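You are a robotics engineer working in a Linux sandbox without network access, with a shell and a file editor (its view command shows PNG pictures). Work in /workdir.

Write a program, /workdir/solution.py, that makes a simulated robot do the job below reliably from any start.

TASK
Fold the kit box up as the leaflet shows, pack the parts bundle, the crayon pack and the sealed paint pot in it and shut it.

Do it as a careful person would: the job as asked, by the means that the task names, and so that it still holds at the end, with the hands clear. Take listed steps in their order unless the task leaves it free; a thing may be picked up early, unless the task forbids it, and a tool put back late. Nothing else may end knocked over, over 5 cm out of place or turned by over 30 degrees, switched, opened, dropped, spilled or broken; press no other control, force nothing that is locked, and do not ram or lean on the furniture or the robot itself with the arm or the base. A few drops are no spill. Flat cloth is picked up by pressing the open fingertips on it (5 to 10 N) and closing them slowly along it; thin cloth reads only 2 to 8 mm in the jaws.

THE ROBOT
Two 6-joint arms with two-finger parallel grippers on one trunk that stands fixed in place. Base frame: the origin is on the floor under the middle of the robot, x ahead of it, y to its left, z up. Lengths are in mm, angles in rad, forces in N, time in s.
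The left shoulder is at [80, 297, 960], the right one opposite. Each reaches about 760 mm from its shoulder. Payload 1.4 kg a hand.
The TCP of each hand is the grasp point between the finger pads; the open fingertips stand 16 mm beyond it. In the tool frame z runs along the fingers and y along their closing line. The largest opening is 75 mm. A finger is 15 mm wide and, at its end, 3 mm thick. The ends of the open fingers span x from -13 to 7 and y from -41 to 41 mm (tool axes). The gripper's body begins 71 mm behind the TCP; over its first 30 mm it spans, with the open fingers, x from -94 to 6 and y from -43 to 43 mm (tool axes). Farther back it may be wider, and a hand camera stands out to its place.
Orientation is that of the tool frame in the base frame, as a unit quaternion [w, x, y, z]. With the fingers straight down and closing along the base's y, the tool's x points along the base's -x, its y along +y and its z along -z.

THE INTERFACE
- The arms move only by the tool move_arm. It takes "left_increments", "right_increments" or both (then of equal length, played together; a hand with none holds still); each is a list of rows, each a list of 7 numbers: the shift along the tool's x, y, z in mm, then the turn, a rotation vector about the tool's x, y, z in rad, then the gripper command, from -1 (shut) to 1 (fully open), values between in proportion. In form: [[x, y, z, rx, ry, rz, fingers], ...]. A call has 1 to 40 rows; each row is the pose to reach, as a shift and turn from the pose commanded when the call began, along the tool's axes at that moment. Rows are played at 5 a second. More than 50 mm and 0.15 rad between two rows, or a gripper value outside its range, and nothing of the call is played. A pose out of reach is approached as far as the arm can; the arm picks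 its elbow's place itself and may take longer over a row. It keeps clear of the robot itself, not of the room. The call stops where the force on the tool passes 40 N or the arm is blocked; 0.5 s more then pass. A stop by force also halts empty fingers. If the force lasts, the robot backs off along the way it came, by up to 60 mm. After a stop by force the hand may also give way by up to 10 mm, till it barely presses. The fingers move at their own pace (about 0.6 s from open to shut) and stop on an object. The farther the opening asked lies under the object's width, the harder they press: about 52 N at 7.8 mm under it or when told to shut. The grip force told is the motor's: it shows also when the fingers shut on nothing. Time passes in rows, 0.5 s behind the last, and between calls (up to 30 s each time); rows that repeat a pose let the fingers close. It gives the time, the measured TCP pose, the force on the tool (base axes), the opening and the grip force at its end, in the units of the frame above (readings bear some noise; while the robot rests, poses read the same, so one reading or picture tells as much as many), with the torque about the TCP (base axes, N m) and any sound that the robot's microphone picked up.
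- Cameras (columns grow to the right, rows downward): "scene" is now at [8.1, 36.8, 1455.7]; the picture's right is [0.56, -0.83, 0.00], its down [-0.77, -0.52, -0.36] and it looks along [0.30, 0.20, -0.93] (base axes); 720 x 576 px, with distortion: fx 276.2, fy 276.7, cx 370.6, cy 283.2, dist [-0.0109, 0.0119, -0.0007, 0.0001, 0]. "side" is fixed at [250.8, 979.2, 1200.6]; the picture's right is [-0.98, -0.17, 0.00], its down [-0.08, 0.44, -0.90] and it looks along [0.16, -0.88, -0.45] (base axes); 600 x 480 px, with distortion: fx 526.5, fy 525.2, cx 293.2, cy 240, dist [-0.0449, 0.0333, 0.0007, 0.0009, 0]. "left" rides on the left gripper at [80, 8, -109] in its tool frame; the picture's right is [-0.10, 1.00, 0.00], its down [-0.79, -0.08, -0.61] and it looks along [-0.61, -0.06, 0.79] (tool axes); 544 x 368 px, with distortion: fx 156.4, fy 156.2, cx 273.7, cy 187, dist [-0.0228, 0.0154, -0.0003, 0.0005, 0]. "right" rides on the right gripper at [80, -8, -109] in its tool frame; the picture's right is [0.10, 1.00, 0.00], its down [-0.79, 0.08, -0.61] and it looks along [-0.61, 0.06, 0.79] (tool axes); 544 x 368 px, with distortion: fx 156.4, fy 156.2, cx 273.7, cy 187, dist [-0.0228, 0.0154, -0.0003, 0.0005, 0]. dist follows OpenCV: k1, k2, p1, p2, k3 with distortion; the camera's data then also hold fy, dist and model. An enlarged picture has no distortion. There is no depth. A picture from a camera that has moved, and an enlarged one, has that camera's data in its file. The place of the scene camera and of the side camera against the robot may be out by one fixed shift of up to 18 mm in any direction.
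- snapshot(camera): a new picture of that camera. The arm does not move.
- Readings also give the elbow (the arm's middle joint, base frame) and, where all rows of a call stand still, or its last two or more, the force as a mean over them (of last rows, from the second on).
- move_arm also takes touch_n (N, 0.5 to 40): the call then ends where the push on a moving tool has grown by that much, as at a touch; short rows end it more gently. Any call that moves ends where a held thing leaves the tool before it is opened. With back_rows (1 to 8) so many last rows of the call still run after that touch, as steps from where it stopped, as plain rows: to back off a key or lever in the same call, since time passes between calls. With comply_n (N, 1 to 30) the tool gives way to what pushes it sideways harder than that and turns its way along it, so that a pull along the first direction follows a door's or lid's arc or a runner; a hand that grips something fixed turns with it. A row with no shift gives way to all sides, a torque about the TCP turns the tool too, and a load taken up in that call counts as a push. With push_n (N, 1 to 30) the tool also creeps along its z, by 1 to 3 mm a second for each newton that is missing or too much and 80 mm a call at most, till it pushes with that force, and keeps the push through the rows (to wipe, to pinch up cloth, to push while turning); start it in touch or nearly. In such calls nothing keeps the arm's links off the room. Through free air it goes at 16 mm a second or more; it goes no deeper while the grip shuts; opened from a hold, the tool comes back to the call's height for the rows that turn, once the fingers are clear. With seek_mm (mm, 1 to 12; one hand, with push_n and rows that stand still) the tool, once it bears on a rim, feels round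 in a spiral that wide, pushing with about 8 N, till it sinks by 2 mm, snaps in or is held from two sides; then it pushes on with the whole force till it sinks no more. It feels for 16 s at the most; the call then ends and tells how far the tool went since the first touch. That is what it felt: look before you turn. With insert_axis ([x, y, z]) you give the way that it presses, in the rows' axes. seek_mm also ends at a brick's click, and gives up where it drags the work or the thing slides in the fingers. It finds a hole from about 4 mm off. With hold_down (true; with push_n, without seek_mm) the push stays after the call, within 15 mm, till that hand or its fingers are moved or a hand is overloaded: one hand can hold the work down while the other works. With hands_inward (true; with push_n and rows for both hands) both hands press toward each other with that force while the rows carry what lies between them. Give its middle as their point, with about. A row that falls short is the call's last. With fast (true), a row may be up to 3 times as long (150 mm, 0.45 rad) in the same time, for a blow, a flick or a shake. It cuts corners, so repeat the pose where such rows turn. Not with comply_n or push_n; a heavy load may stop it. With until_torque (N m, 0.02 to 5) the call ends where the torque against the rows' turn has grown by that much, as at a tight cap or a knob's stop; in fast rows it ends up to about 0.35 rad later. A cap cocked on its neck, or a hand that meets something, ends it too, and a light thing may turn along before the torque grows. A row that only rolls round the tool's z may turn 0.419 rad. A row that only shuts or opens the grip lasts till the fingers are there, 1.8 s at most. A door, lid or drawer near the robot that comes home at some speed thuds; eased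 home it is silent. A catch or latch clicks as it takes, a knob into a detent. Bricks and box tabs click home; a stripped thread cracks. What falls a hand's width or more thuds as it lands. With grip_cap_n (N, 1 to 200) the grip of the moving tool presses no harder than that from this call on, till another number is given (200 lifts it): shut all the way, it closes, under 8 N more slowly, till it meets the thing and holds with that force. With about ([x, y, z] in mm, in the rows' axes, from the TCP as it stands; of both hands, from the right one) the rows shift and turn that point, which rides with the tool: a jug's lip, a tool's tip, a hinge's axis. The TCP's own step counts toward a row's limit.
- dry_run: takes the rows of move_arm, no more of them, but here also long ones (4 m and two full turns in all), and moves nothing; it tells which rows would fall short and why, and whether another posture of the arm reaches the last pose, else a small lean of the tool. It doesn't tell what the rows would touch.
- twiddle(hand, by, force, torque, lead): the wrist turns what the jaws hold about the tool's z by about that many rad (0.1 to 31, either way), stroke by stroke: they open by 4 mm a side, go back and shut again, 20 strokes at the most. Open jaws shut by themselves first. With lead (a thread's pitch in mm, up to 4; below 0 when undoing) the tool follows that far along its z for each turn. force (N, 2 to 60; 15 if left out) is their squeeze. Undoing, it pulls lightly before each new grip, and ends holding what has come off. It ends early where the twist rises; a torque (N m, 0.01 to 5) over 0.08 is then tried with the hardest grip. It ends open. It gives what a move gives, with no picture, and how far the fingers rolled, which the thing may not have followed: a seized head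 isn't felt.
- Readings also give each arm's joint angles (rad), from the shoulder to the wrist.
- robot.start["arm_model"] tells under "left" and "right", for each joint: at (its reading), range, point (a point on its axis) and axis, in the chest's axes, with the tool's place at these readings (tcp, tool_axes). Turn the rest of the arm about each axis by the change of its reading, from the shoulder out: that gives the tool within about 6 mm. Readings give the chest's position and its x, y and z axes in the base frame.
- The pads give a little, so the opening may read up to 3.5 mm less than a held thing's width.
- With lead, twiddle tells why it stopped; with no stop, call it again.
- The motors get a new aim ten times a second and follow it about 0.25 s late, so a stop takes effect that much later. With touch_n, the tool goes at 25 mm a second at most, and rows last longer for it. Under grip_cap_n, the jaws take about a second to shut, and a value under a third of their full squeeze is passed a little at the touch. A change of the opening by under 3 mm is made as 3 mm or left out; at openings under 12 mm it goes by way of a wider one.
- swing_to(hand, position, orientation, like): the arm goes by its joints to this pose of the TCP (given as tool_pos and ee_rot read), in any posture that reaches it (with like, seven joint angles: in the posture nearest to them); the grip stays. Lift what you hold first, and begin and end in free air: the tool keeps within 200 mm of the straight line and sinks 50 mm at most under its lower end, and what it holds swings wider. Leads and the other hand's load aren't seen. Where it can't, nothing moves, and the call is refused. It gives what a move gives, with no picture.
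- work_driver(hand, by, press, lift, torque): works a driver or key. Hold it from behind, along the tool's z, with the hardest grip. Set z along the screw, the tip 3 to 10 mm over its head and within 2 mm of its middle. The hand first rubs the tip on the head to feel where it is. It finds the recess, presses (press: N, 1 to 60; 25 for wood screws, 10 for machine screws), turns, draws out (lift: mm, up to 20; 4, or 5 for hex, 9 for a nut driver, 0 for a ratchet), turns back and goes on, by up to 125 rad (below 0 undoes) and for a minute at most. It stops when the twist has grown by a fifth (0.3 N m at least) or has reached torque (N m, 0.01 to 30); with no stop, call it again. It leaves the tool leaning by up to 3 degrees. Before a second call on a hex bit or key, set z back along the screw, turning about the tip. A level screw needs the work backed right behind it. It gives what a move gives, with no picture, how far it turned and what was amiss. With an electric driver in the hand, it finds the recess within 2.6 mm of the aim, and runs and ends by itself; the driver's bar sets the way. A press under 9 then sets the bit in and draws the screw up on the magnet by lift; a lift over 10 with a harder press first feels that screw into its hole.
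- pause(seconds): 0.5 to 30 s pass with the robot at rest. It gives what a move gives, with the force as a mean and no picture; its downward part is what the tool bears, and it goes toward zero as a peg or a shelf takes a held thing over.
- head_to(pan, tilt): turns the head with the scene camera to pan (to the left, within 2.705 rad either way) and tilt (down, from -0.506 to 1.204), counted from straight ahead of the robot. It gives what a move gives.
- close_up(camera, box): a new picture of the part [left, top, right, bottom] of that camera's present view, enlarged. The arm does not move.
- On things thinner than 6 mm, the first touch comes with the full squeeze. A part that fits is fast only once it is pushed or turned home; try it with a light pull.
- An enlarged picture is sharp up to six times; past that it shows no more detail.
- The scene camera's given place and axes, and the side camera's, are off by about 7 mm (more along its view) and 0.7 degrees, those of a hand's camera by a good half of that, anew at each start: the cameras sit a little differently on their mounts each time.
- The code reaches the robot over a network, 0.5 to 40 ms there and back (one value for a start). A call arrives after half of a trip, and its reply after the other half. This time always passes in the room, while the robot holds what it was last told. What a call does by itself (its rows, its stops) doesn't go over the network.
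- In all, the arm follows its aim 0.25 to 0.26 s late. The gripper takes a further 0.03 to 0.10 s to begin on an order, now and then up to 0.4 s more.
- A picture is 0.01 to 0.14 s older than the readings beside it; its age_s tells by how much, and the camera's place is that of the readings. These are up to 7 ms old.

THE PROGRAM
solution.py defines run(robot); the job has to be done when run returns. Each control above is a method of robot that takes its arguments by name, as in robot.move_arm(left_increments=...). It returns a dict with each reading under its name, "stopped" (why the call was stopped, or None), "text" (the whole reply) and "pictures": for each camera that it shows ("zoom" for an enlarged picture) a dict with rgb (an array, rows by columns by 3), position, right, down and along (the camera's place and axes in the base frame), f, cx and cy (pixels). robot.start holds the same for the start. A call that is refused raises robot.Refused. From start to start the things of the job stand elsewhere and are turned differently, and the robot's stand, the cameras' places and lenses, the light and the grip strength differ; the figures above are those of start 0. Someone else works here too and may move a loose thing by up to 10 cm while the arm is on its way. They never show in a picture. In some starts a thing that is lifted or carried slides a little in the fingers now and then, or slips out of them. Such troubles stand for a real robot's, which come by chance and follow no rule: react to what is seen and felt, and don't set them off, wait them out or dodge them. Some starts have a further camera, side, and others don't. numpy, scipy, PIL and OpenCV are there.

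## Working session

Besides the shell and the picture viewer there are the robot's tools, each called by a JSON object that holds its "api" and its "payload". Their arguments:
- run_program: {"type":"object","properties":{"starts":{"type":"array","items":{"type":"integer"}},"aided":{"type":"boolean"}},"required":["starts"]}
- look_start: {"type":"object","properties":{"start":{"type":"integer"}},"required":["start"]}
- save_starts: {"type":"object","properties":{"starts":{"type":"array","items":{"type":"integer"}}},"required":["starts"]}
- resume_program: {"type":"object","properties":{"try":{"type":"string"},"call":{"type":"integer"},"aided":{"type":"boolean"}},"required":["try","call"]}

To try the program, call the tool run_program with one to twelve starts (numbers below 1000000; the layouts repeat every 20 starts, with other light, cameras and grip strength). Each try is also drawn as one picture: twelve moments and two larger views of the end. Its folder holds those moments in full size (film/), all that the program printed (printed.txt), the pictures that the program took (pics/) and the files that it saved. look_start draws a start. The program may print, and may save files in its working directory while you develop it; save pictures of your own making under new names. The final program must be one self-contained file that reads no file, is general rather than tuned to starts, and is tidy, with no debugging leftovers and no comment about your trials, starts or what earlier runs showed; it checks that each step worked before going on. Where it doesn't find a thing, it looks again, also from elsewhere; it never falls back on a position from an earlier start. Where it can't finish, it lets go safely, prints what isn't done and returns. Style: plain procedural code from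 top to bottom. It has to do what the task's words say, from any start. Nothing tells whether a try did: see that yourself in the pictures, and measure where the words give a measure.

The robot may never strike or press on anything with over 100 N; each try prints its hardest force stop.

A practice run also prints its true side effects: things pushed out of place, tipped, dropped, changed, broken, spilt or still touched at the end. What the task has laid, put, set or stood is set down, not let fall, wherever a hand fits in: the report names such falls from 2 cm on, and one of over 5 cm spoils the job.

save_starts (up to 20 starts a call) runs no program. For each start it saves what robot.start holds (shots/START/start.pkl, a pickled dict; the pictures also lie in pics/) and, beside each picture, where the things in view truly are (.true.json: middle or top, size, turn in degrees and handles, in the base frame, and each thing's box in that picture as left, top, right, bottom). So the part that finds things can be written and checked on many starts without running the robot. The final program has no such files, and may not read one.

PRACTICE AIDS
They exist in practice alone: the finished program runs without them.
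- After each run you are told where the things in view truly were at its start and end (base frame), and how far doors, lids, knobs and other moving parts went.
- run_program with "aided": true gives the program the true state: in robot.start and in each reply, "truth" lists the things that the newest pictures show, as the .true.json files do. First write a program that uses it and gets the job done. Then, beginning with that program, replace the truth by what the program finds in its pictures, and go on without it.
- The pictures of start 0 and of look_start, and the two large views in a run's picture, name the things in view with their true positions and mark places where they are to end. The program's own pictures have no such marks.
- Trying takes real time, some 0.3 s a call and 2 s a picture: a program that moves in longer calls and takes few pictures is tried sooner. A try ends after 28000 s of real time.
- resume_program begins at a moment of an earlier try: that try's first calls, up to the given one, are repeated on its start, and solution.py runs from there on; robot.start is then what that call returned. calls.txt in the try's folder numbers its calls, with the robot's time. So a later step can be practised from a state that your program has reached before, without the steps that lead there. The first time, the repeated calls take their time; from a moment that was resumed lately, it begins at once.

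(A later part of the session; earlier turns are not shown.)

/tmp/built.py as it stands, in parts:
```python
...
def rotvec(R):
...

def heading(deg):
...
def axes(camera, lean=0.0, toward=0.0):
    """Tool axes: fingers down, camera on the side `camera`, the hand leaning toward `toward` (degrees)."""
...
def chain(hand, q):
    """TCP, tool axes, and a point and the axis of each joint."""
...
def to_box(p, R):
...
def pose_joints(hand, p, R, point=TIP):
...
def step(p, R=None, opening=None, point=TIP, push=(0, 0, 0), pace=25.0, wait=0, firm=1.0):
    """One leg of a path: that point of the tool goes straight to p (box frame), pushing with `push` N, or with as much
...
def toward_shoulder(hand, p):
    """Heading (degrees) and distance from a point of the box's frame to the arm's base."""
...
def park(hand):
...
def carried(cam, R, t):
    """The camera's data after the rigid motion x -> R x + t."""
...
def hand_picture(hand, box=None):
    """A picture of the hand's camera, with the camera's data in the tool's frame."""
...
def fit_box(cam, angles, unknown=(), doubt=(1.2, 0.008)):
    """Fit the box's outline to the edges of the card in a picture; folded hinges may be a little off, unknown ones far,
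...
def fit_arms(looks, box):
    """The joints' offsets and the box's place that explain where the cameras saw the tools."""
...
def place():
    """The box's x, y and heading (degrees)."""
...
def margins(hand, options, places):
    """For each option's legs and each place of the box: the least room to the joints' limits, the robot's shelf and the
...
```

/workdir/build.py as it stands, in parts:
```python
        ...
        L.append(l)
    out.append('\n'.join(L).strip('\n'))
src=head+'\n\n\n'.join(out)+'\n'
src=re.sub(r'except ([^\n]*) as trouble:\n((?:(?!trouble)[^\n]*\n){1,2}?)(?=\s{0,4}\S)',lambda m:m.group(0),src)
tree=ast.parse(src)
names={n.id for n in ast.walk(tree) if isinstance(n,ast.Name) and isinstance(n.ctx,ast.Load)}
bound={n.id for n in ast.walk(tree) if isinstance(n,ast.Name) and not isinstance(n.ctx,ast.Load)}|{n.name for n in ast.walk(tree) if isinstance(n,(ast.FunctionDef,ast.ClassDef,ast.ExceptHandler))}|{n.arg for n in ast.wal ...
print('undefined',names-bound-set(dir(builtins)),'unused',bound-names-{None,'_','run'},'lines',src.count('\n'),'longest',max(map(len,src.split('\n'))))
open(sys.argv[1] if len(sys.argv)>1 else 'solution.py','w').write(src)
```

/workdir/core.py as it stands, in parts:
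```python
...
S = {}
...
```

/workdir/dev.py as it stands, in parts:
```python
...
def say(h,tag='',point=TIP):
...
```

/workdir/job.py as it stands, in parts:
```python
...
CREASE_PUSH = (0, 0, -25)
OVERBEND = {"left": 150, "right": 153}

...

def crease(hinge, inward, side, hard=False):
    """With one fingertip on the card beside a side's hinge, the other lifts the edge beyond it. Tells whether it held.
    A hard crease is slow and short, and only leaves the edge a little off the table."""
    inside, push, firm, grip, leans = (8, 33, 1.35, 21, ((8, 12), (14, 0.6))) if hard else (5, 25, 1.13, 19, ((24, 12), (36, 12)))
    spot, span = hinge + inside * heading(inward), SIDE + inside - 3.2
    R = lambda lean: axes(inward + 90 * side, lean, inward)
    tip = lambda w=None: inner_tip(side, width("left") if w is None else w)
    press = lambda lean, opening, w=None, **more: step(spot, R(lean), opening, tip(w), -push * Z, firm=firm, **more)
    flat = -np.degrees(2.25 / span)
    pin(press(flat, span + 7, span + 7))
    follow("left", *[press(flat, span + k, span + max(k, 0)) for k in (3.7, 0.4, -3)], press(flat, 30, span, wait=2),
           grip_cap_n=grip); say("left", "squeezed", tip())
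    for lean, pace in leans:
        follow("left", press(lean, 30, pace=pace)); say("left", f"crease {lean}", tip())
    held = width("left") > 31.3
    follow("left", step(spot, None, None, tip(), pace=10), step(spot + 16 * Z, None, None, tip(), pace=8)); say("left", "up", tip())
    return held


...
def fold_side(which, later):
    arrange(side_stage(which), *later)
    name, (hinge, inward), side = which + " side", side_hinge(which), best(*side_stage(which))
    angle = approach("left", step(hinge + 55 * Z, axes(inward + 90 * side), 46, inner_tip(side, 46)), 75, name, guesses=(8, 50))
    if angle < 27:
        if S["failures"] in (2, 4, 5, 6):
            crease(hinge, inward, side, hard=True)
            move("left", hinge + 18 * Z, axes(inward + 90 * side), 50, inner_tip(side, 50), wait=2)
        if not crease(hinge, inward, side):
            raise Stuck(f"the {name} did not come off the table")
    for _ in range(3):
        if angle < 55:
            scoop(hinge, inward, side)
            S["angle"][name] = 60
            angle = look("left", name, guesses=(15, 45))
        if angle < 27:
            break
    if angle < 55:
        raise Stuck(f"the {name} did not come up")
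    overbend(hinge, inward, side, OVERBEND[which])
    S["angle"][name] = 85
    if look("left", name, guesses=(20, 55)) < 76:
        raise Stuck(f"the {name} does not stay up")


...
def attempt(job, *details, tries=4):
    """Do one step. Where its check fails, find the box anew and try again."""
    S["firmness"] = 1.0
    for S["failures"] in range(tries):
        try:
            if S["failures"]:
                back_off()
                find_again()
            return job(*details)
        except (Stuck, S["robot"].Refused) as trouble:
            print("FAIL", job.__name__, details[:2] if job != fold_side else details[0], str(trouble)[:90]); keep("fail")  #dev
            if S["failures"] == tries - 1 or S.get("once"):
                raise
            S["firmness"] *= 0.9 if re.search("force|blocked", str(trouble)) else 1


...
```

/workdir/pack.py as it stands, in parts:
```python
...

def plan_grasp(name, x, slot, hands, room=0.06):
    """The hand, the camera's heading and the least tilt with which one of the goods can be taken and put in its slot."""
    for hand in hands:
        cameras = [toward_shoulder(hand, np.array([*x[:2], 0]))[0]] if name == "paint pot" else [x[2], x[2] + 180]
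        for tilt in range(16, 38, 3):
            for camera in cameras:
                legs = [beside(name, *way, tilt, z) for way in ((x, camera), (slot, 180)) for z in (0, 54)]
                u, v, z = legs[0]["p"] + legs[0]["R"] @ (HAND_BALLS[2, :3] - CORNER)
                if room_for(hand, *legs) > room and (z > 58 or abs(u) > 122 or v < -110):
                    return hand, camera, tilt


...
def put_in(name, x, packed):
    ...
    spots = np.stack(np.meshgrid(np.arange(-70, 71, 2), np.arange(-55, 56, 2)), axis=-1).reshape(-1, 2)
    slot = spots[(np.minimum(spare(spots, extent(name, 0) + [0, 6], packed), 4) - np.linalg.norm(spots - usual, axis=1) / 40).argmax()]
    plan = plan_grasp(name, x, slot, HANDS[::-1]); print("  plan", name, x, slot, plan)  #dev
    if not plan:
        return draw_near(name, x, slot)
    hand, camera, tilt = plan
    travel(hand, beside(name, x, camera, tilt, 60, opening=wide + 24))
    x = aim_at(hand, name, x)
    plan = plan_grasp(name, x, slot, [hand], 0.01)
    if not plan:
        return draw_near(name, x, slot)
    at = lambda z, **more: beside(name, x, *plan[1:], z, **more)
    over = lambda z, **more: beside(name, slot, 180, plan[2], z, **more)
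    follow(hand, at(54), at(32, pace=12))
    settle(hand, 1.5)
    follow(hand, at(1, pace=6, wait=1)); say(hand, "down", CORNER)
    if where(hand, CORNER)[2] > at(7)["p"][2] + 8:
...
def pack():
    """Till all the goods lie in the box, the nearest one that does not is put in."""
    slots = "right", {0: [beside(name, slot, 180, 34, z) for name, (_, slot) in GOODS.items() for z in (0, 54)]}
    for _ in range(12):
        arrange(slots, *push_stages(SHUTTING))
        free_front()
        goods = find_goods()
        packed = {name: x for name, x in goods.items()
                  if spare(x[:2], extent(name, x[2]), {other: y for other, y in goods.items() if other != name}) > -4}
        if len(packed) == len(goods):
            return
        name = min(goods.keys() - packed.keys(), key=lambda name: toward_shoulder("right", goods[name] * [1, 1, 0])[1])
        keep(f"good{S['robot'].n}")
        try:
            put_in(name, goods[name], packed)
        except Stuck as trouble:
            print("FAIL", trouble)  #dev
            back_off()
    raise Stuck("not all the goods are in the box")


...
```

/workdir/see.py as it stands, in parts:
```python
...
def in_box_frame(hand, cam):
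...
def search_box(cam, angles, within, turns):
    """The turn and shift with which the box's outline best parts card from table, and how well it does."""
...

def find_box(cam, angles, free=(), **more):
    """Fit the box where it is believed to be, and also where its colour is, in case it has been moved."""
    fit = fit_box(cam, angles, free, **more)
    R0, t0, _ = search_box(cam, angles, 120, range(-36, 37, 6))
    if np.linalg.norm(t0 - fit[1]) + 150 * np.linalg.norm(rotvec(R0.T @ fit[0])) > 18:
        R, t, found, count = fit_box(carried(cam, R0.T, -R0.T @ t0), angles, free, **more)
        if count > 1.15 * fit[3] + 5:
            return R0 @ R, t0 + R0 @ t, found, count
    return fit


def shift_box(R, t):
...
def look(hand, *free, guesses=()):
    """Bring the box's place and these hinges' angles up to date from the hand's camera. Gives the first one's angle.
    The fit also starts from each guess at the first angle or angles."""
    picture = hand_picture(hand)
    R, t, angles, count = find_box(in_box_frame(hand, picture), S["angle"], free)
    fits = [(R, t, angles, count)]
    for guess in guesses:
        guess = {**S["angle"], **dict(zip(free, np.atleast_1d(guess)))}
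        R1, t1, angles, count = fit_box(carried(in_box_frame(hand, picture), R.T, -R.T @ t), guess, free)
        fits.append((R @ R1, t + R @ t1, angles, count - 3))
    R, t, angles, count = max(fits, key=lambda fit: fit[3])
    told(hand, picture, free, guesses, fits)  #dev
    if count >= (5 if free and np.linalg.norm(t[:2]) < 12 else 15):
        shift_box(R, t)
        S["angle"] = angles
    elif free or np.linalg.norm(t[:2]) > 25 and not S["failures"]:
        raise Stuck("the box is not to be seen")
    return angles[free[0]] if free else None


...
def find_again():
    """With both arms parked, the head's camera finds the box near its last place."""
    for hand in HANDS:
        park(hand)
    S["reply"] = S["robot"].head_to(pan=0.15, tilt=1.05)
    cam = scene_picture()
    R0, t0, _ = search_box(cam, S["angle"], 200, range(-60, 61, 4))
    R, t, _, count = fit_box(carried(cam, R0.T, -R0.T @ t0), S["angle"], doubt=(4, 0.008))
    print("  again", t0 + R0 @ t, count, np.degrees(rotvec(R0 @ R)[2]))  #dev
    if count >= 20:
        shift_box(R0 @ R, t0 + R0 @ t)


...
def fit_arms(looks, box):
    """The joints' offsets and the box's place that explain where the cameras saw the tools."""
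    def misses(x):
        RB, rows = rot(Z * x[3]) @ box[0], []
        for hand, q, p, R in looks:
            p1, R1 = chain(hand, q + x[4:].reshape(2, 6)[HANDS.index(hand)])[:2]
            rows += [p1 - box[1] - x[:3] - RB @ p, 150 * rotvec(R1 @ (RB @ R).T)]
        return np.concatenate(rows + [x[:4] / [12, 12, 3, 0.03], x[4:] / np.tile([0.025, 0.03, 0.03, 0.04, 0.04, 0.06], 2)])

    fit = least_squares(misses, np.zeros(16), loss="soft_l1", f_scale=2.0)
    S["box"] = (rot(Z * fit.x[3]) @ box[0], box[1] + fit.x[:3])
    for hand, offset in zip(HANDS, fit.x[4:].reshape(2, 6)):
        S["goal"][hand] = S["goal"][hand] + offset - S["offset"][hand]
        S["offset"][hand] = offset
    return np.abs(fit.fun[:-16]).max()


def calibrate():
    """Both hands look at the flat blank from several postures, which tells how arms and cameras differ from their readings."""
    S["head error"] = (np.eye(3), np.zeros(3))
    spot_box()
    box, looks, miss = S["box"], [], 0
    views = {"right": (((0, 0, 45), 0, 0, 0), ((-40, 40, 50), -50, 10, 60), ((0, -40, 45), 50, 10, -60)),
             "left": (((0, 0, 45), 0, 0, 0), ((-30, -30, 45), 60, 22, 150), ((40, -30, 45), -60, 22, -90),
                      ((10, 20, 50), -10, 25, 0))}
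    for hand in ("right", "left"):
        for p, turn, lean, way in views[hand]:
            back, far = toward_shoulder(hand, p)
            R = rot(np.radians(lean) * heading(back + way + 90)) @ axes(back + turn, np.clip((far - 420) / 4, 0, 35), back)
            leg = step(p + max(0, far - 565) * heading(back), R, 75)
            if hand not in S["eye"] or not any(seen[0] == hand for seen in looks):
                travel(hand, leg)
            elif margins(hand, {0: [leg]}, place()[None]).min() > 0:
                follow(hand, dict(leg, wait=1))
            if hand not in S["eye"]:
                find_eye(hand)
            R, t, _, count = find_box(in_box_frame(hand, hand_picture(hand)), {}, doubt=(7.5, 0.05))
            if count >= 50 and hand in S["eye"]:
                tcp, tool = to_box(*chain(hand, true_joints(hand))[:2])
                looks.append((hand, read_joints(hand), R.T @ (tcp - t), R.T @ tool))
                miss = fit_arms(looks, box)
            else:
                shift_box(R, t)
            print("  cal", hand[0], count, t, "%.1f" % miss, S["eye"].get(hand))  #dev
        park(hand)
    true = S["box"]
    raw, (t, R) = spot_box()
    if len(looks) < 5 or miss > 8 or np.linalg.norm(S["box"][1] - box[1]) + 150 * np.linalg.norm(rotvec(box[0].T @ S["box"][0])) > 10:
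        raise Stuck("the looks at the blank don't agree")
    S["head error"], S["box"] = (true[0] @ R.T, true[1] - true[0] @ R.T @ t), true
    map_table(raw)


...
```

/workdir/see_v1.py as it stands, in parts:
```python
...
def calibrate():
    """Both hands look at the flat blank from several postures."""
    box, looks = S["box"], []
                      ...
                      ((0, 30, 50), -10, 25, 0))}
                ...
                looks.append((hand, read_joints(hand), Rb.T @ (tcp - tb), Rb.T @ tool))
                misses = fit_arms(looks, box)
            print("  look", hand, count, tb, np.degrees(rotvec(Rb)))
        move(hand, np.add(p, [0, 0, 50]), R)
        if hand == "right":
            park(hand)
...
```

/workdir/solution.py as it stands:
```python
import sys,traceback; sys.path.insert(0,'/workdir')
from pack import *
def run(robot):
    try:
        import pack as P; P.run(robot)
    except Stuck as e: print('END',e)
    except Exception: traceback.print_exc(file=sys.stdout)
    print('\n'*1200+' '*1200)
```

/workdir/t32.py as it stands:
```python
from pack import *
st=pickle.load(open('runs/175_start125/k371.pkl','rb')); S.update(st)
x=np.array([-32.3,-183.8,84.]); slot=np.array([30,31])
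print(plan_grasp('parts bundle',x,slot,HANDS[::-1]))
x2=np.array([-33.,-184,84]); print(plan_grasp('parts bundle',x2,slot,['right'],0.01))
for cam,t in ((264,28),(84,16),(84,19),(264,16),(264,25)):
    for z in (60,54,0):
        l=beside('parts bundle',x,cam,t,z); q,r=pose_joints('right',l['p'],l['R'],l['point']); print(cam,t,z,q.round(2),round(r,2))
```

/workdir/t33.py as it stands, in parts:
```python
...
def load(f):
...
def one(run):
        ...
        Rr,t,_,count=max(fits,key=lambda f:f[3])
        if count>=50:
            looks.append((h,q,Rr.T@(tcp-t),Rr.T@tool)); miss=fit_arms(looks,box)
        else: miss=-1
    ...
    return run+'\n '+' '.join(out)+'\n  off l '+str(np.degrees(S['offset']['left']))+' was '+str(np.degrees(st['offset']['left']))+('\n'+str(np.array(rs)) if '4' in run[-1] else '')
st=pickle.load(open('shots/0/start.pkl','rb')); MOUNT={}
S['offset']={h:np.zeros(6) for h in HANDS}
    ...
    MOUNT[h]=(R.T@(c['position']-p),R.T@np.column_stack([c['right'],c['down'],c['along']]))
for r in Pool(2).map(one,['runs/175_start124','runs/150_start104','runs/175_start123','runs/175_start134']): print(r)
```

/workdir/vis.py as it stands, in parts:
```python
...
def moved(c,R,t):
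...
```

```bash
cd /workdir; cat go.py; python3 - <<'EOF'
s=open('job.py').read()
s=s.replace("def crease(hinge, inward, side, hard=False):","def crease(hinge, inward, side, hard=False, dip=0):")
s=s.replace("flat = -np.degrees(2.25 / span)","flat = -np.degrees(2.25 / span) - dip")
s=s.replace("""           grip_cap_n=grip); say("left", "squeezed", tip())
""","""           grip_cap_n=grip); say("left", "squeezed", tip())
    if S.get("pics"): hand_picture("left", [214, 130, 334, 215])  #dev
""")
open('job.py','w').write(s)
EOF
python3 go.py "restore(robot,'175_start124/41'); S['pics']=1" "hinge,inward=side_hinge('right'); side=best(*side_stage('right')); print(side, margins(*side_stage('right'),place()[None]))" "approach('left', step(hinge + 55 * Z, axes(inward + 90 * side), 46, inner_tip(side, 46)), 75, 'right side', guesses=(8, 50))" "for dip in (3,6,-1):
        if crease(hinge,inward,side,dip=dip): break
        move('left', hinge + 18 * Z, axes(inward + 90 * side), 50, inner_tip(side, 50), wait=2)"; cat solution.py
```

```text
"go.py 'python statements' : write solution.py for an experiment"
import sys
body='\n        '.join(sys.argv[1:])
open('/workdir/solution.py','w').write(f'''import sys,traceback; sys.path.insert(0,'/workdir')
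from pack import *
def run(robot):
    try:
        {body}
    except Stuck as e: print('END',e)
    except Exception: traceback.print_exc(file=sys.stdout)
    print('\\n'*1200+' '*1200)
''')
import sys,traceback; sys.path.insert(0,'/workdir')
from pack import *
def run(robot):
    try:
        restore(robot,'175_start124/41'); S['pics']=1
        hinge,inward=side_hinge('right'); side=best(*side_stage('right')); print(side, margins(*side_stage('right'),place()[None]))
        approach('left', step(hinge + 55 * Z, axes(inward + 90 * side), 46, inner_tip(side, 46)), 75, 'right side', guesses=(8, 50))
        for dip in (3,6,-1):
        if crease(hinge,inward,side,dip=dip): break
        move('left', hinge + 18 * Z, axes(inward + 90 * side), 50, inner_tip(side, 50), wait=2)
    except Stuck as e: print('END',e)
    except Exception: traceback.print_exc(file=sys.stdout)
    print('\n'*1200+' '*1200)
```

{"api": "resume_program", "payload": {"try": "175_start124", "call": 41, "aided": true}}

```text
start 124: the program crashed; ended at 68 s after 0 calls; force stops 0; side effects: none; picture: runs/176_start124/film.png
truly, at the start (base frame, mm): kit box middle [431.0, 137.0, 741.0], turned 54.0 degrees; parts bundle middle [594.0, -34.0, 755.0], turned 146.0 degrees; kit box inside top [430.0, 138.0, 743.0], turned 54.0 degrees; crayon pack middle [639.0, 33.0, 755.0], turned 146.0 degrees; sealed paint pot middle [684.0, 99.0, 759.0], turned 146.0 degrees; kit box left back ear middle [285.0, 105.0, 741.0], turned to 0.0 degrees (shut 90.0, open 0.0); kit box back wall middle [350.0, 196.0, 741.0], turned to -0.0 degrees (shut 90.0, open 0.0); kit box left lid wing middle [211.0, 171.0, 741.0], turned to 0.0 degrees (shut 90.0, open 0.0); kit box lid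 middle [274.0, 253.0, 741.0], turned to 0.0 degrees (shut 90.0, open 0.0); kit box left side middle [365.0, 46.0, 741.0], turned to 0.0 degrees (shut 90.0, open 0.0); kit box lid flap middle [201.0, 306.0, 741.0], turned to 0.0 degrees (shut 90.0, open 0.0); kit box right back ear middle [418.0, 286.0, 741.0], turned to 0.0 degrees (shut 90.0, open 0.0); kit box right lid wing middle [333.0, 337.0, 741.0], turned to 0.0 degrees (shut 90.0, open 0.0); kit box right side middle [498.0, 228.0, 741.0], turned to 0.0 degrees (shut 90.0, open 0.0); kit box left front ear middle [446.0, -13.0, 741.0], turned to 0.0 degrees (shut 90.0, open 0.0); kit box front wall middle [512.0, 78.0, 741.0], turned to -0.0 degrees (shut 90.0, open 0.0)
truly, at the end (base frame, mm): kit box middle [431.0, 137.0, 741.0], turned 54.0 degrees; parts bundle middle [594.0, -34.0, 755.0], turned 146.0 degrees; kit box inside top [430.0, 138.0, 743.0], turned 54.0 degrees; crayon pack middle [639.0, 33.0, 755.0], turned 146.0 degrees; sealed paint pot middle [684.0, 99.0, 759.0], turned 146.0 degrees; kit box lid flap middle [201.0, 306.0, 741.0], turned to 0.0 degrees (shut 90.0, open 0.0); kit box right lid wing middle [333.0, 337.0, 741.0], turned to 0.0 degrees (shut 90.0, open 0.0); kit box lid middle [274.0, 253.0, 741.0], turned to 0.0 degrees (shut 90.0, open 0.0)
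truly, parts that move: kit box left back ear turns from 90 (shut) to 0 (open) degrees: 0 at the start, 0 to 0 on the way, 0 at the end; kit box back wall turns from 90 (shut) to 0 (open) degrees: -0 at the start, -0 to -0 on the way, -0 at the end; kit box left lid wing turns from 90 (shut) to 0 (open) degrees: 0 at the start, 0 to 0 on the way, 0 at the end; kit box lid turns from 90 (shut) to 0 (open) degrees: 0 at the start, 0 to 0 on the way, 0 at the end; kit box left side turns from 90 (shut) to 0 (open) degrees: 0 at the start, 0 to 0 on the way, 0 at the end; kit box lid flap turns from 90 (shut) to 0 (open) degrees: 0 at the start, 0 to 0 on the way, 0 at the end; kit box right back ear turns from 90 (shut) to 0 (open) degrees: 0 at the start, 0 to 0 on the way, 0 at the end; kit box right lid wing turns from 90 (shut) to 0 (open) degrees: 0 at the start, 0 to 0 on the way, 0 at the end
Traceback (most recent call last):
  File "solution.py", line 9
    if crease(hinge,inward,side,dip=dip): break
    ^^
IndentationError: expected an indented block after 'for' statement on line 8
```

```bash
cd /workdir; python3 go.py "restore(robot,'175_start124/41'); S['pics']=1" "hinge,inward=side_hinge('right'); side=best(*side_stage('right')); print(side, margins(*side_stage('right'),place()[None]))" "approach('left', step(hinge + 55 * Z, axes(inward + 90 * side), 46, inner_tip(side, 46)), 75, 'right side', guesses=(8, 50))" "for dip in (0,3,6,-1.5):" "    if crease(hinge,inward,side,dip=dip): break" "    move('left', hinge + 18 * Z, axes(inward + 90 * side), 50, inner_tip(side, 50), wait=2)"; python3 -m py_compile solution.py
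```

```text
(no output)
```

{"api": "resume_program", "payload": {"try": "175_start124", "call": 41, "aided": true}}

```text
start 124: the program ran to its end; ended at 146 s after 38 calls; force stops 0; side effects: none; picture: runs/177_start124/film.png
truly, at the start (base frame, mm): kit box middle [431.0, 137.0, 741.0], turned 54.0 degrees; parts bundle middle [594.0, -34.0, 755.0], turned 146.0 degrees; kit box inside top [430.0, 138.0, 743.0], turned 54.0 degrees; crayon pack middle [639.0, 33.0, 755.0], turned 146.0 degrees; sealed paint pot middle [684.0, 99.0, 759.0], turned 146.0 degrees; kit box left back ear middle [285.0, 105.0, 741.0], turned to 0.0 degrees (shut 90.0, open 0.0); kit box back wall middle [350.0, 196.0, 741.0], turned to -0.0 degrees (shut 90.0, open 0.0); kit box left lid wing middle [211.0, 171.0, 741.0], turned to 0.0 degrees (shut 90.0, open 0.0); kit box lid middle [274.0, 253.0, 741.0], turned to 0.0 degrees (shut 90.0, open 0.0); kit box left side middle [365.0, 46.0, 741.0], turned to 0.0 degrees (shut 90.0, open 0.0); kit box lid flap middle [201.0, 306.0, 741.0], turned to 0.0 degrees (shut 90.0, open 0.0); kit box right back ear middle [418.0, 286.0, 741.0], turned to 0.0 degrees (shut 90.0, open 0.0); kit box right lid wing middle [333.0, 337.0, 741.0], turned to 0.0 degrees (shut 90.0, open 0.0); kit box right side middle [498.0, 228.0, 741.0], turned to 0.0 degrees (shut 90.0, open 0.0); kit box left front ear middle [446.0, -13.0, 741.0], turned to 0.0 degrees (shut 90.0, open 0.0); kit box front wall middle [512.0, 78.0, 741.0], turned to -0.0 degrees (shut 90.0, open 0.0)
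truly, at the end (base frame, mm): kit box middle [433.0, 139.0, 741.0], turned 54.0 degrees; parts bundle middle [595.0, -34.0, 755.0], turned 146.0 degrees; kit box inside top [431.0, 140.0, 743.0], turned 54.0 degrees; crayon pack middle [639.0, 32.0, 755.0], turned 146.0 degrees; sealed paint pot middle [684.0, 99.0, 759.0], turned 146.0 degrees; kit box right side middle [499.0, 229.0, 747.0], turned to 18.4 degrees (shut 90.0, open 0.0); kit box right front ear middle [580.0, 169.0, 747.0], turned to 0.0 degrees (shut 90.0, open 0.0); kit box right back ear middle [419.0, 287.0, 747.0], turned to 0.1 degrees (shut 90.0, open 0.0); kit box front wall middle [513.0, 79.0, 742.0], turned to 0.2 degrees (shut 90.0, open 0.0); kit box back wall middle [352.0, 198.0, 742.0], turned to 0.0 degrees (shut 90.0, open 0.0); kit box wall top middle [531.0, 66.0, 742.0], turned to 0.0 degrees (shut 90.0, open 0.0); kit box inner wall middle [548.0, 54.0, 742.0], turned to 0.0 degrees (shut 90.0, open 0.0); kit box right lid wing middle [335.0, 339.0, 742.0], turned to 0.0 degrees (shut 90.0, open 0.0); kit box left side middle [366.0, 48.0, 742.0], turned to 0.0 degrees (shut 90.0, open 0.0); kit box lid middle [275.0, 255.0, 742.0], turned to -0.0 degrees (shut 90.0, open 0.0); kit box left front ear middle [447.0, -12.0, 742.0], turned to 0.0 degrees (shut 90.0, open 0.0)
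truly, parts that move: kit box left back ear turns from 90 (shut) to 0 (open) degrees: 0 at the start, 0 to 0.1 on the way, 0.1 at the end; kit box back wall turns from 90 (shut) to 0 (open) degrees: -0 at the start, -0 to 0.2 on the way, 0 at the end; kit box left lid wing turns from 90 (shut) to 0 (open) degrees: 0 at the start, 0 to 0 on the way, 0 at the end; kit box lid turns from 90 (shut) to 0 (open) degrees: 0 at the start, -0.2 to 0 on the way, -0 at the end; kit box left side turns from 90 (shut) to 0 (open) degrees: 0 at the start, 0 to 0 on the way, 0 at the end; kit box lid flap turns from 90 (shut) to 0 (open) degrees: 0 at the start, 0 to 0 on the way, 0 at the end; kit box right back ear turns from 90 (shut) to 0 (open) degrees: 0 at the start, 0 to 0.1 on the way, 0.1 at the end; kit box right lid wing turns from 90 (shut) to 0 (open) degrees: 0 at the start, 0 to 0 on the way, 0 at the end
nded p []
up l [91.6  0.1 22.5] lean [-37.  -0.] F [ 0. -1. -2.] w29.7 RS=18 box 433,139,741 54 t0
```

```bash
cd /workdir; grep -v '^\s*$' runs/177_start124/printed.txt | cut -c1-150; ls runs/177_start124/pics | grep png | tr '\n' ' '; python3 mont.py 2 600 $(ls runs/177_start124/pics/*zoom.png | tail -4)
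```

```text
-1 [[-1. ]
 [ 0.3]]
  look45 l [28, 24, 6] [4. 5.] 0.1 err [-1.  7.] RS=0/0
pin l [89.4  0.4  2.2] lean [3. 0.] F [-4.  5. 23.] w46.2  box 431,137,741 54 t0
squeezed l [88.1 -0.5  2.3] lean [3. 0.] F [ 1. -2. 21.] w41.4 
crease 24 l [86.4  1.  -0.2] lean [-22.   0.] F [ 1. -0. 19.] w31.5 
crease 36 l [86.4  2.  -1.7] lean [-35.  -0.] F [ 1.  1. 25.] w30.9 
up l [92.7 -3.5 25.3] lean [-37.   0.] F [ 2. -7. -3.] w28.8 
pin l [90.7 -0.7  1.6] lean [ 5. -0.] F [ 1. -1. 24.] w45.6 
squeezed l [91.7 -1.6  2.1] lean [5. 1.] F [ 1. -1. 22.] w39.6  box 432,138,741 54 t0
crease 24 l [90.4 -0.3 -0.2] lean [-23.   1.] F [ 1. -3. 20.] w29.4 RS=3
crease 36 l [89.6  1.4 -2.7] lean [-35.  -0.] F [ 2. -1. 24.] w28.8 
up l [90.5 -2.6 23. ] lean [-37.   0.] F [ 1.  0. -2.] w30.3  box 432,138,742 54 t0
pin l [92.6  1.   3.9] lean [ 7. -1.] F [-4. -0. 25.] w45.0 
squeezed l [97.6  0.6  2. ] lean [ 6. -0.] F [-1.  2. 22.] w36.6  box 433,140,742 54 t0
crease 24 l [95.8  1.4 -0.2] lean [-24.   0.] F [ 5. -5. 19.] w33.6 RS=32 box 433,140,741 54 t0
crease 36 l [95.4  2.8 -1.6] lean [-36.  -0.] F [ 5. -5. 21.] w33.3 RS=45
   ! stopped in row 5 (left hand): the held thing left the tool; the commanded p []
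up l [91.6  0.1 22.5] lean [-37.  -0.] F [ 0. -1. -2.] w29.7 RS=18 box 433,139,741 54 t0
052_scene.png 057_left.png 066_zoom.png 080_zoom.png 093_zoom.png 
```

View /workdir/pics/m.png

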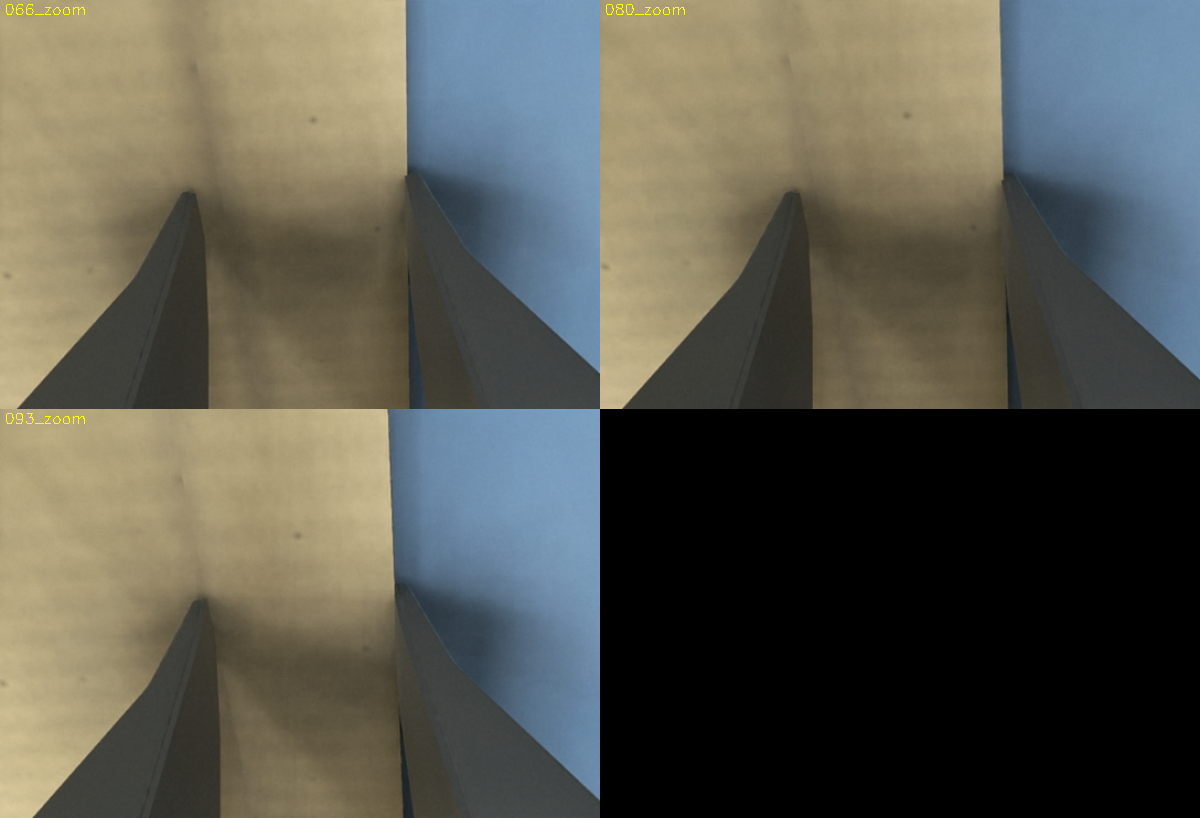

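```bash
cd /workdir; python3 - <<'EOF'
s=open('t33.py').read()
s=s.replace("        if count>=50:\n","        res.append((h,q,ct))\n        if count>=50:\n")
s=s.replace("    rs=[]\n","""    out.append('\\n  first '+str(np.degrees(S['offset']['left']))+str(np.degrees(S['offset']['right']))+str(place())+'\\n ')
    for it in range(4):
        looks=[]; cs=[]
        for h,q,ct in res:
            tcp,tool=to_box(*chain(h,q+S['offset'][h])[:2])
            Rr,t,_,count=fit_box(carried(ct,tool,tcp),{},doubt=DOUBT); cs.append(count)
            if count>=50: looks.append((h,q,Rr.T@(tcp-t),Rr.T@tool))
        miss=fit_arms(looks,box); out.append(f"{cs} {miss:.1f}")
    out.append(str(np.degrees(S['offset']['right']))+str(place()))
    rs=[]
""")
s=s.replace("st=pickle.load(open('shots/0","DOUBT=eval(sys.argv[1])\nst=pickle.load(open('shots/0")
s=s.replace("'runs/175_start123','runs/175_start134'","'runs/175_start123','runs/175_start135'")
open('t33.py','w').write(s)
EOF
OMP_NUM_THREADS=1 OPENBLAS_NUM_THREADS=1 python3 t33.py "(0.5,0.002)" 2>&1 | tail -40
```

```text
runs/175_start124
 r[2, -15, 97, 96] 0.3 r[110, 109, 109, 109] 1.4 r[133, 133, 133, 122] 1.4 l[57, 57, 57, 58] 1.3 l[59, 59, 59, 59] 1.3 l[69, 70, 70, 71] 6.6 l[69, 68, 68, 68] 5.9 
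  first [ 0.3 -0.5  1.1 -0.9 -0.2 -4.3][-0.3  1.3 -0.8  3.7  3.9 -0. ][426.7 132.9  50.7]
  [97, 102, 128, 56, 56, 8, 68] 1.5 [96, 101, 137, 55, 56, 4, 74] 1.5 [96, 102, 136, 54, 58, 4, 73] 1.5 [95, 103, 137, 55, 58, 4, 70] 1.5 [-1.   0.8  0.   3.2  2.9 -1.5][428.4 128.6  51.8]
  off l [ 0.8  0.1 -0.3 -0.2  0.2 -2.6] was [ 0.2 -0.7  1.3 -0.9 -0.1 -4.4]
[[ 0.9  1.3 -0.2  0.   0.   0.1]
 [-0.4 -1.6 -0.5  0.2 -0.1 -0.1]
 [-0.5  0.3  0.7  0.   0.1  0.1]
 [ 0.1 -0.1  0.1  0.  -0.1  0.2]
 [ 0.  -0.   0.1  0.  -0.1  0.2]
 [-0.1  0.1 -0.3 -0.   0.1 -0.6]]
runs/150_start104
 r[-8, -19, -3, 73] 0.2 r[108, 109, 109, 108] 6.3 r[137, 136, 136, 136] 5.8 l[70, 63, 67, 63] 5.7 l[63, 63, 63, 57] 5.7 l[79, 78, 79, 79] 5.8 l[87, 72, 72, 72] 5.8 
  first [ 0.9 -1.2  3.4 -2.4  1.3 -1.3][-0.5  1.6  0.6  1.4  1.6 -2.7][422.5 136.   53.5]
  [66, 88, 113, 63, 62, 13, 75] 4.9 [70, 94, 112, 63, 62, 16, 71] 4.6 [71, 96, 95, 64, 62, 22, 69] 4.5 [73, 90, 81, 64, 62, 41, 70] 4.4 [-0.8  1.1  0.7  1.7  2.5 -1. ][427.5 132.1  52. ]
  off l [ 1.3 -0.2  0.7 -0.8  1.3 -2.3] was [ 1.4 -0.4  1.  -0.9  1.6 -1.6]
[[-1.8 -4.9  0.2  0.1 -0.   0.3]
 [ 0.1  1.  -0.2  0.1  0.  -0.4]
 [ 0.4  1.9 -0.1  0.  -0.1 -0. ]
 [ 0.3  0.   0.2  0.   0.   0.1]
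 [ 0.3  0.3  0.1  0.   0.   0.1]
 [-0.5 -0.5 -0.3 -0.  -0.1 -0.2]]
runs/175_start123
 r[83, 83, 83, 83] 0.2 r[93, 93, 93, 93] 1.1 r[77, 76, 78, 78] 2.4 l[73, 70, 76, 70] 2.5 l[99, 100, 100, 100] 3.2 l[64, 63, 63, 63] 3.6 l[76, 76, 76, 78] 3.8 
  first [-1.  -0.7  1.  -2.8  0.5  2. ][-0.8  0.2  1.3 -3.3 -2.3  1.3][334.8 160.1  64. ]
  [81, 84, 74, 72, 89, 60, 81] 3.5 [81, 83, 75, 72, 66, 62, 78] 3.1 [81, 72, 75, 70, 58, 62, 78] 2.7 [81, 51, 75, 72, 55, 62, 75] 2.3 [-0.7  0.4  0.4 -2.3 -1.9  2.3][335.8 160.9  62.8]
  off l [-1.1 -1.   0.9 -2.5  0.4  0.7] was [-1.1 -0.6  1.  -2.9  0.6  2.4]
runs/175_start135
 r[119, 119, 119, 119] 0.2 r[151, 151, 151, 151] 0.6 r[86, 86, 86, 86] 1.4 l[95, 95, 95, 95] 1.3 l[162, 162, 162, 162] 1.5 l[87, 86, 86, 86] 2.1 l[103, 102, 102, 103] 1.9 
  first [ 1.5 -0.2  0.4 -3.2  2.  -2.1][-0.   0.5 -0.2 -1.8  0.9 -3.5][400.7 108.3  17.7]
  [119, 134, 83, 95, 159, 87, 103] 2.3 [119, 130, 82, 94, 160, 87, 103] 2.3 [119, 129, 82, 91, 158, 87, 103] 2.4 [119, 129, 81, 91, 156, 87, 102] 2.4 [-0.1  0.6 -0.3 -1.8  0.7 -3.7][400.7 109.3  17.8]
  off l [ 1.3 -0.3  0.5 -3.2  1.9 -2.3] was [ 1.3 -0.4  0.7 -3.3  2.  -2.2]
```

```bash
cd /workdir; cat > t34.py <<'EOF'
from pack import *
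S['offset']={h:np.zeros(6) for h in HANDS}
tp=np.load('truepose.npy')
views = {"right": (((0, 0, 45), 0, 0, 0), ((-40, 40, 50), -50, 10, 60), ((0, -40, 45), 50, 10, -60)),
             "left": (((0, 0, 45), 0, 0, 0), ((-30, -30, 45), 60, 22, 150), ((40, -30, 45), -60, 22, -90),
                      ((10, 20, 50), -10, 25, 0))}
for k,t in enumerate(tp):
    yaw=t[2] if abs(t[2])>3.2 else np.degrees(t[2])
    S['box']=(rot(np.radians(yaw)*Z),np.array([t[0],t[1],740.])); s=''
    for hand in ('right','left'):
        for p,turn,lean,way in views[hand]:
            back, far = toward_shoulder(hand, p)
            R = rot(np.radians(lean) * heading(back + way + 90)) @ axes(back + turn, np.clip((far - 420) / 4, 0, 35), back)
            leg = step(p + max(0, far - 565) * heading(back), R, 75)
            s+=' %5.2f'%margins(hand, {0: [leg]}, place()[None]).min()
            if k==4: print(hand, pose_joints(hand,leg['p'],leg['R'])[0].round(2).tolist())
    print(k,place().round(),s)
EOF
python3 t34.py
```

```text
0 [360. 256.  23.]   0.60 -0.09  0.75  0.85  0.45  0.74  0.44
1 [347. 184.  37.]   0.72  0.02  0.93  0.83  0.38  0.74  0.38
2 [422. 123.  72.]   0.75  0.79  1.01  0.60 -0.03  0.62  0.93
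3 [323. 158.  63.]   0.57  0.08  0.92  0.72  0.35  0.79  0.15
right [0.87, 0.89, 1.35, 0.29, 1.57, -0.0]
right [0.81, 0.78, 1.58, 0.21, 1.37, 0.84]
right [0.92, 0.85, 1.56, 0.04, 1.77, -0.87]
left [0.41, 0.84, 1.36, 0.94, 1.57, 0.0]
left [0.49, 1.28, 0.56, 1.59, 1.76, 1.06]
left [0.27, 0.8, 1.41, 0.84, 1.18, -1.08]
left [0.4, 0.41, 2.09, 0.2, 1.58, -0.15]
4 [431. 137.  54.]   0.70  0.75  1.01  0.59 -0.06  0.70  0.96
5 [300. 151.  25.]   0.40 -0.07  0.62  0.54  0.40  0.79  0.07
6 [407. 192.  53.]   0.70  0.48  1.01  0.72  0.16  0.62  0.78
7 [380.  55.  29.]   0.64  0.59  0.96  0.60 -0.09  0.71  0.95
8 [393. 165.  44.]   0.70  0.39  1.01  0.73  0.19  0.62  0.77
9 [341. 171.  47.]   0.70  0.05  0.96  0.83  0.35  0.75  0.32
10 [404. 273.  20.]   0.70  0.13  0.90  0.76  0.35  0.65  0.77
11 [336. 211.  39.]   0.60 -0.12  0.80  0.77  0.43  0.77  0.22
12 [363. 231.  13.]   0.69  0.01  0.82  0.83  0.44  0.73  0.55
13 [333. 202.  69.]   0.61 -0.01  0.82  0.75  0.38  0.80  0.12
14 [377. 249.  68.]   0.70  0.17  0.89  0.81  0.30  0.73  0.47
15 [390. 110.  19.]   0.71  0.49  1.01  0.67  0.14  0.62  0.89
16 [311.  93.  24.]   0.57  0.15  0.86  0.70  0.32  0.71  0.30
17 [368.  93.  31.]   0.67  0.40  0.99  0.69  0.14  0.59  0.76
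18 [376. 122.  35.]   0.71  0.37  1.03  0.72  0.18  0.61  0.77
19 [366.  97.  21.]   0.67  0.37  0.98  0.70  0.19  0.59  0.77
```

```bash
cd /workdir; python3 - <<'EOF'
s=open('see.py').read()
s=s.replace('''def find_box(cam, angles, free=(), **more):
    """Fit the box where it is believed to be, and also where its colour is, in case it has been moved."""
    fit = fit_box(cam, angles, free, **more)
    R0, t0, _ = search_box(cam, angles, 120, range(-36, 37, 6))
    if np.linalg.norm(t0 - fit[1]) + 150 * np.linalg.norm(rotvec(R0.T @ fit[0])) > 18:
        R, t, found, count = fit_box(carried(cam, R0.T, -R0.T @ t0), angles, free, **more)
        if count > 1.15 * fit[3] + 5:
            return R0 @ R, t0 + R0 @ t, found, count
    return fit
''','''def fit_from(R0, t0, cam, *details, **more):
    """That fit, begun with the box turned and shifted so."""
    R, t, angles, count = fit_box(carried(cam, R0.T, -R0.T @ t0), *details, **more)
    return R0 @ R, t0 + R0 @ t, angles, count


def find_box(cam, angles, free=(), **more):
    """Fit the box where it is believed to be, and also where its colour is, in case it has been moved."""
    fit = fit_box(cam, angles, free, **more)
    R0, t0, _ = search_box(cam, angles, 120, range(-36, 37, 6))
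    if np.linalg.norm(t0 - fit[1]) + 150 * np.linalg.norm(rotvec(R0.T @ fit[0])) > 18:
        other = fit_from(R0, t0, cam, angles, free, **more)
        if other[3] > 1.15 * fit[3] + 5:
            return other
    return fit


def find_blank(cam):
    """Fit the flat blank for a camera whose height and tilt are in doubt."""
    starts = [find_box(cam, {}, doubt=HAND_DOUBT)] + [fit_from(np.eye(3), z * Z, cam, {}, doubt=HAND_DOUBT) for z in (-14, 14)]
    return max([fit_from(*start[:2], cam, {}, doubt=HAND_DOUBT) for start in starts], key=lambda fit: fit[3])
''')
s=s.replace('''        R1, t1, angles, count = fit_box(carried(in_box_frame(hand, picture), R.T, -R.T @ t), guess, free)
        fits.append((R @ R1, t + R @ t1, angles, count - 3))
''','''        *fit, count = fit_from(R, t, in_box_frame(hand, picture), guess, free)
        fits.append((*fit, count - 3))
''')
s=s.replace('''    R0, t0, _ = search_box(cam, S["angle"], 200, range(-60, 61, 4))
    R, t, _, count = fit_box(carried(cam, R0.T, -R0.T @ t0), S["angle"], doubt=(4, 0.008))
    print("  again", t0 + R0 @ t, count, np.degrees(rotvec(R0 @ R)[2]))  #dev
    if count >= 20:
        shift_box(R0 @ R, t0 + R0 @ t)
''','''    R, t, _, count = fit_from(*search_box(cam, S["angle"], 200, range(-60, 61, 4))[:2], cam, S["angle"], doubt=(4, 0.008))
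    print("  again", t, count, np.degrees(rotvec(R)[2]))  #dev
    if count >= 20:
        shift_box(R, t)
''')
s=s.replace('''    """The joints' offsets and the box's place that explain where the cameras saw the tools."""''','''    """The joints' offsets and the box's place that explain where the cameras saw the tools. Gives each look's miss."""''')
s=s.replace("    return np.abs(fit.fun[:-16]).max()\n","    return np.abs(fit.fun[:-16]).reshape(-1, 6).max(axis=1)\n")
s=s.replace('box, looks, miss = S["box"], [], 0','box, looks, misses = S["box"], [], [0]')
s=s.replace("R, t, _, count = find_box(in_box_frame(hand, hand_picture(hand)), {}, doubt=(7.5, 0.05))","R, t, _, count = find_blank(in_box_frame(hand, hand_picture(hand)))")
s=s.replace("""                miss = fit_arms(looks, box)
            else:
                shift_box(R, t)
""","""                misses = fit_arms(looks, box)
            elif count >= 25:
                shift_box(R, t)
""")
s=s.replace('''"%.1f" % miss, S["eye"].get(hand))  #dev
        park(hand)
''','''np.array(misses), S["eye"].get(hand))  #dev
        park(hand)
    while len(looks) > 5 and max(misses) > 4.5:
        del looks[np.argmax(misses)]
        misses = fit_arms(looks, box)
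''')
s=s.replace("if len(looks) < 5 or miss > 8 or","if len(looks) < 5 or max(misses) > 8 or")
open('see.py','w').write(s)
s=open('job.py').read()
s=s.replace("        if not crease(hinge, inward, side):\n","        if not crease(hinge, inward, side, dip=DIPS[S['failures']]):\n")
s=s.replace('OVERBEND = {','DIPS = (6, 6, 0, 8, 6, 0, 4, 6)\nOVERBEND = {')
open('job.py','w').write(s)
EOF
grep -n "HEAD_DOUBT" see.py | head -2; sed -i 's/^HEAD_DOUBT = \(.*\)$/HEAD_DOUBT, HAND_DOUBT = \1, (7.5, 0.05)/' see.py; sed -n 1,12p see.py; grep -n "HAND_DOUBT" see.py | head -1
```

```text
37:HEAD_DOUBT = (18, 0.012)
324:        R, t, _, count = fit_box(in_scene_frame(raw), S["angle"], doubt=HEAD_DOUBT)
from core import *
told = lambda *a: S.get('told', lambda *a: None)(*a)  #dev

# The kit box in its own frame (u across, v toward the lid), measured flat: each panel's parent, a point
# of its hinge, the heading in which it lies from that hinge, and its outline.
CARD, SIDE = 2.7, 37.2


def mirrored(outline):
    return [(-u, v) for u, v in outline[::-1]]


37:HEAD_DOUBT, HAND_DOUBT = (18, 0.012), (7.5, 0.05)
```

```bash
cd /workdir; python3 - <<'EOF'
s=open('pack.py').read()
s=s.replace('''def plan_grasp(name, x, slot, hands, room=0.06):
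    """The hand, the camera's heading and the least tilt with which one of the goods can be taken and put in its slot."""
''','''def plan_grasp(name, x, slot, hands, room=0.06, like=0 * X):
    """The hand, the camera's heading (not against `like`) and the least tilt with which one of the goods can be taken and
    put in its slot."""
''')
s=s.replace("            for camera in cameras:\n","            for camera in [camera for camera in cameras if heading(camera) @ like >= 0]:\n")
s=s.replace("plan = plan_grasp(name, x, slot, [hand], 0.01)","plan = plan_grasp(name, x, slot, [hand], 0.01, heading(camera))")
s=s.replace('''        except Stuck as trouble:
            print("FAIL", trouble)  #dev''','''        except (Stuck, S["robot"].Refused) as trouble:
            print("FAIL", trouble)  #dev''')
open('pack.py','w').write(s)
EOF
python3 go.py "begin(robot); attempt(calibrate); keep('cal')" "later = [ear_stage('left', 'front'), ear_stage('right', 'front'), *front_stages(), *roll_stages()]" "attempt(fold_side, 'right', [], tries=3); keep('right')" "attempt(fold_side, 'left', later, tries=3); keep('sides')"; python3 -m py_compile solution.py see.py job.py pack.py; python3 t32.py | head -2
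```

```text
('right', np.float64(264.0), 28)
('right', np.float64(84.0), 28)
```

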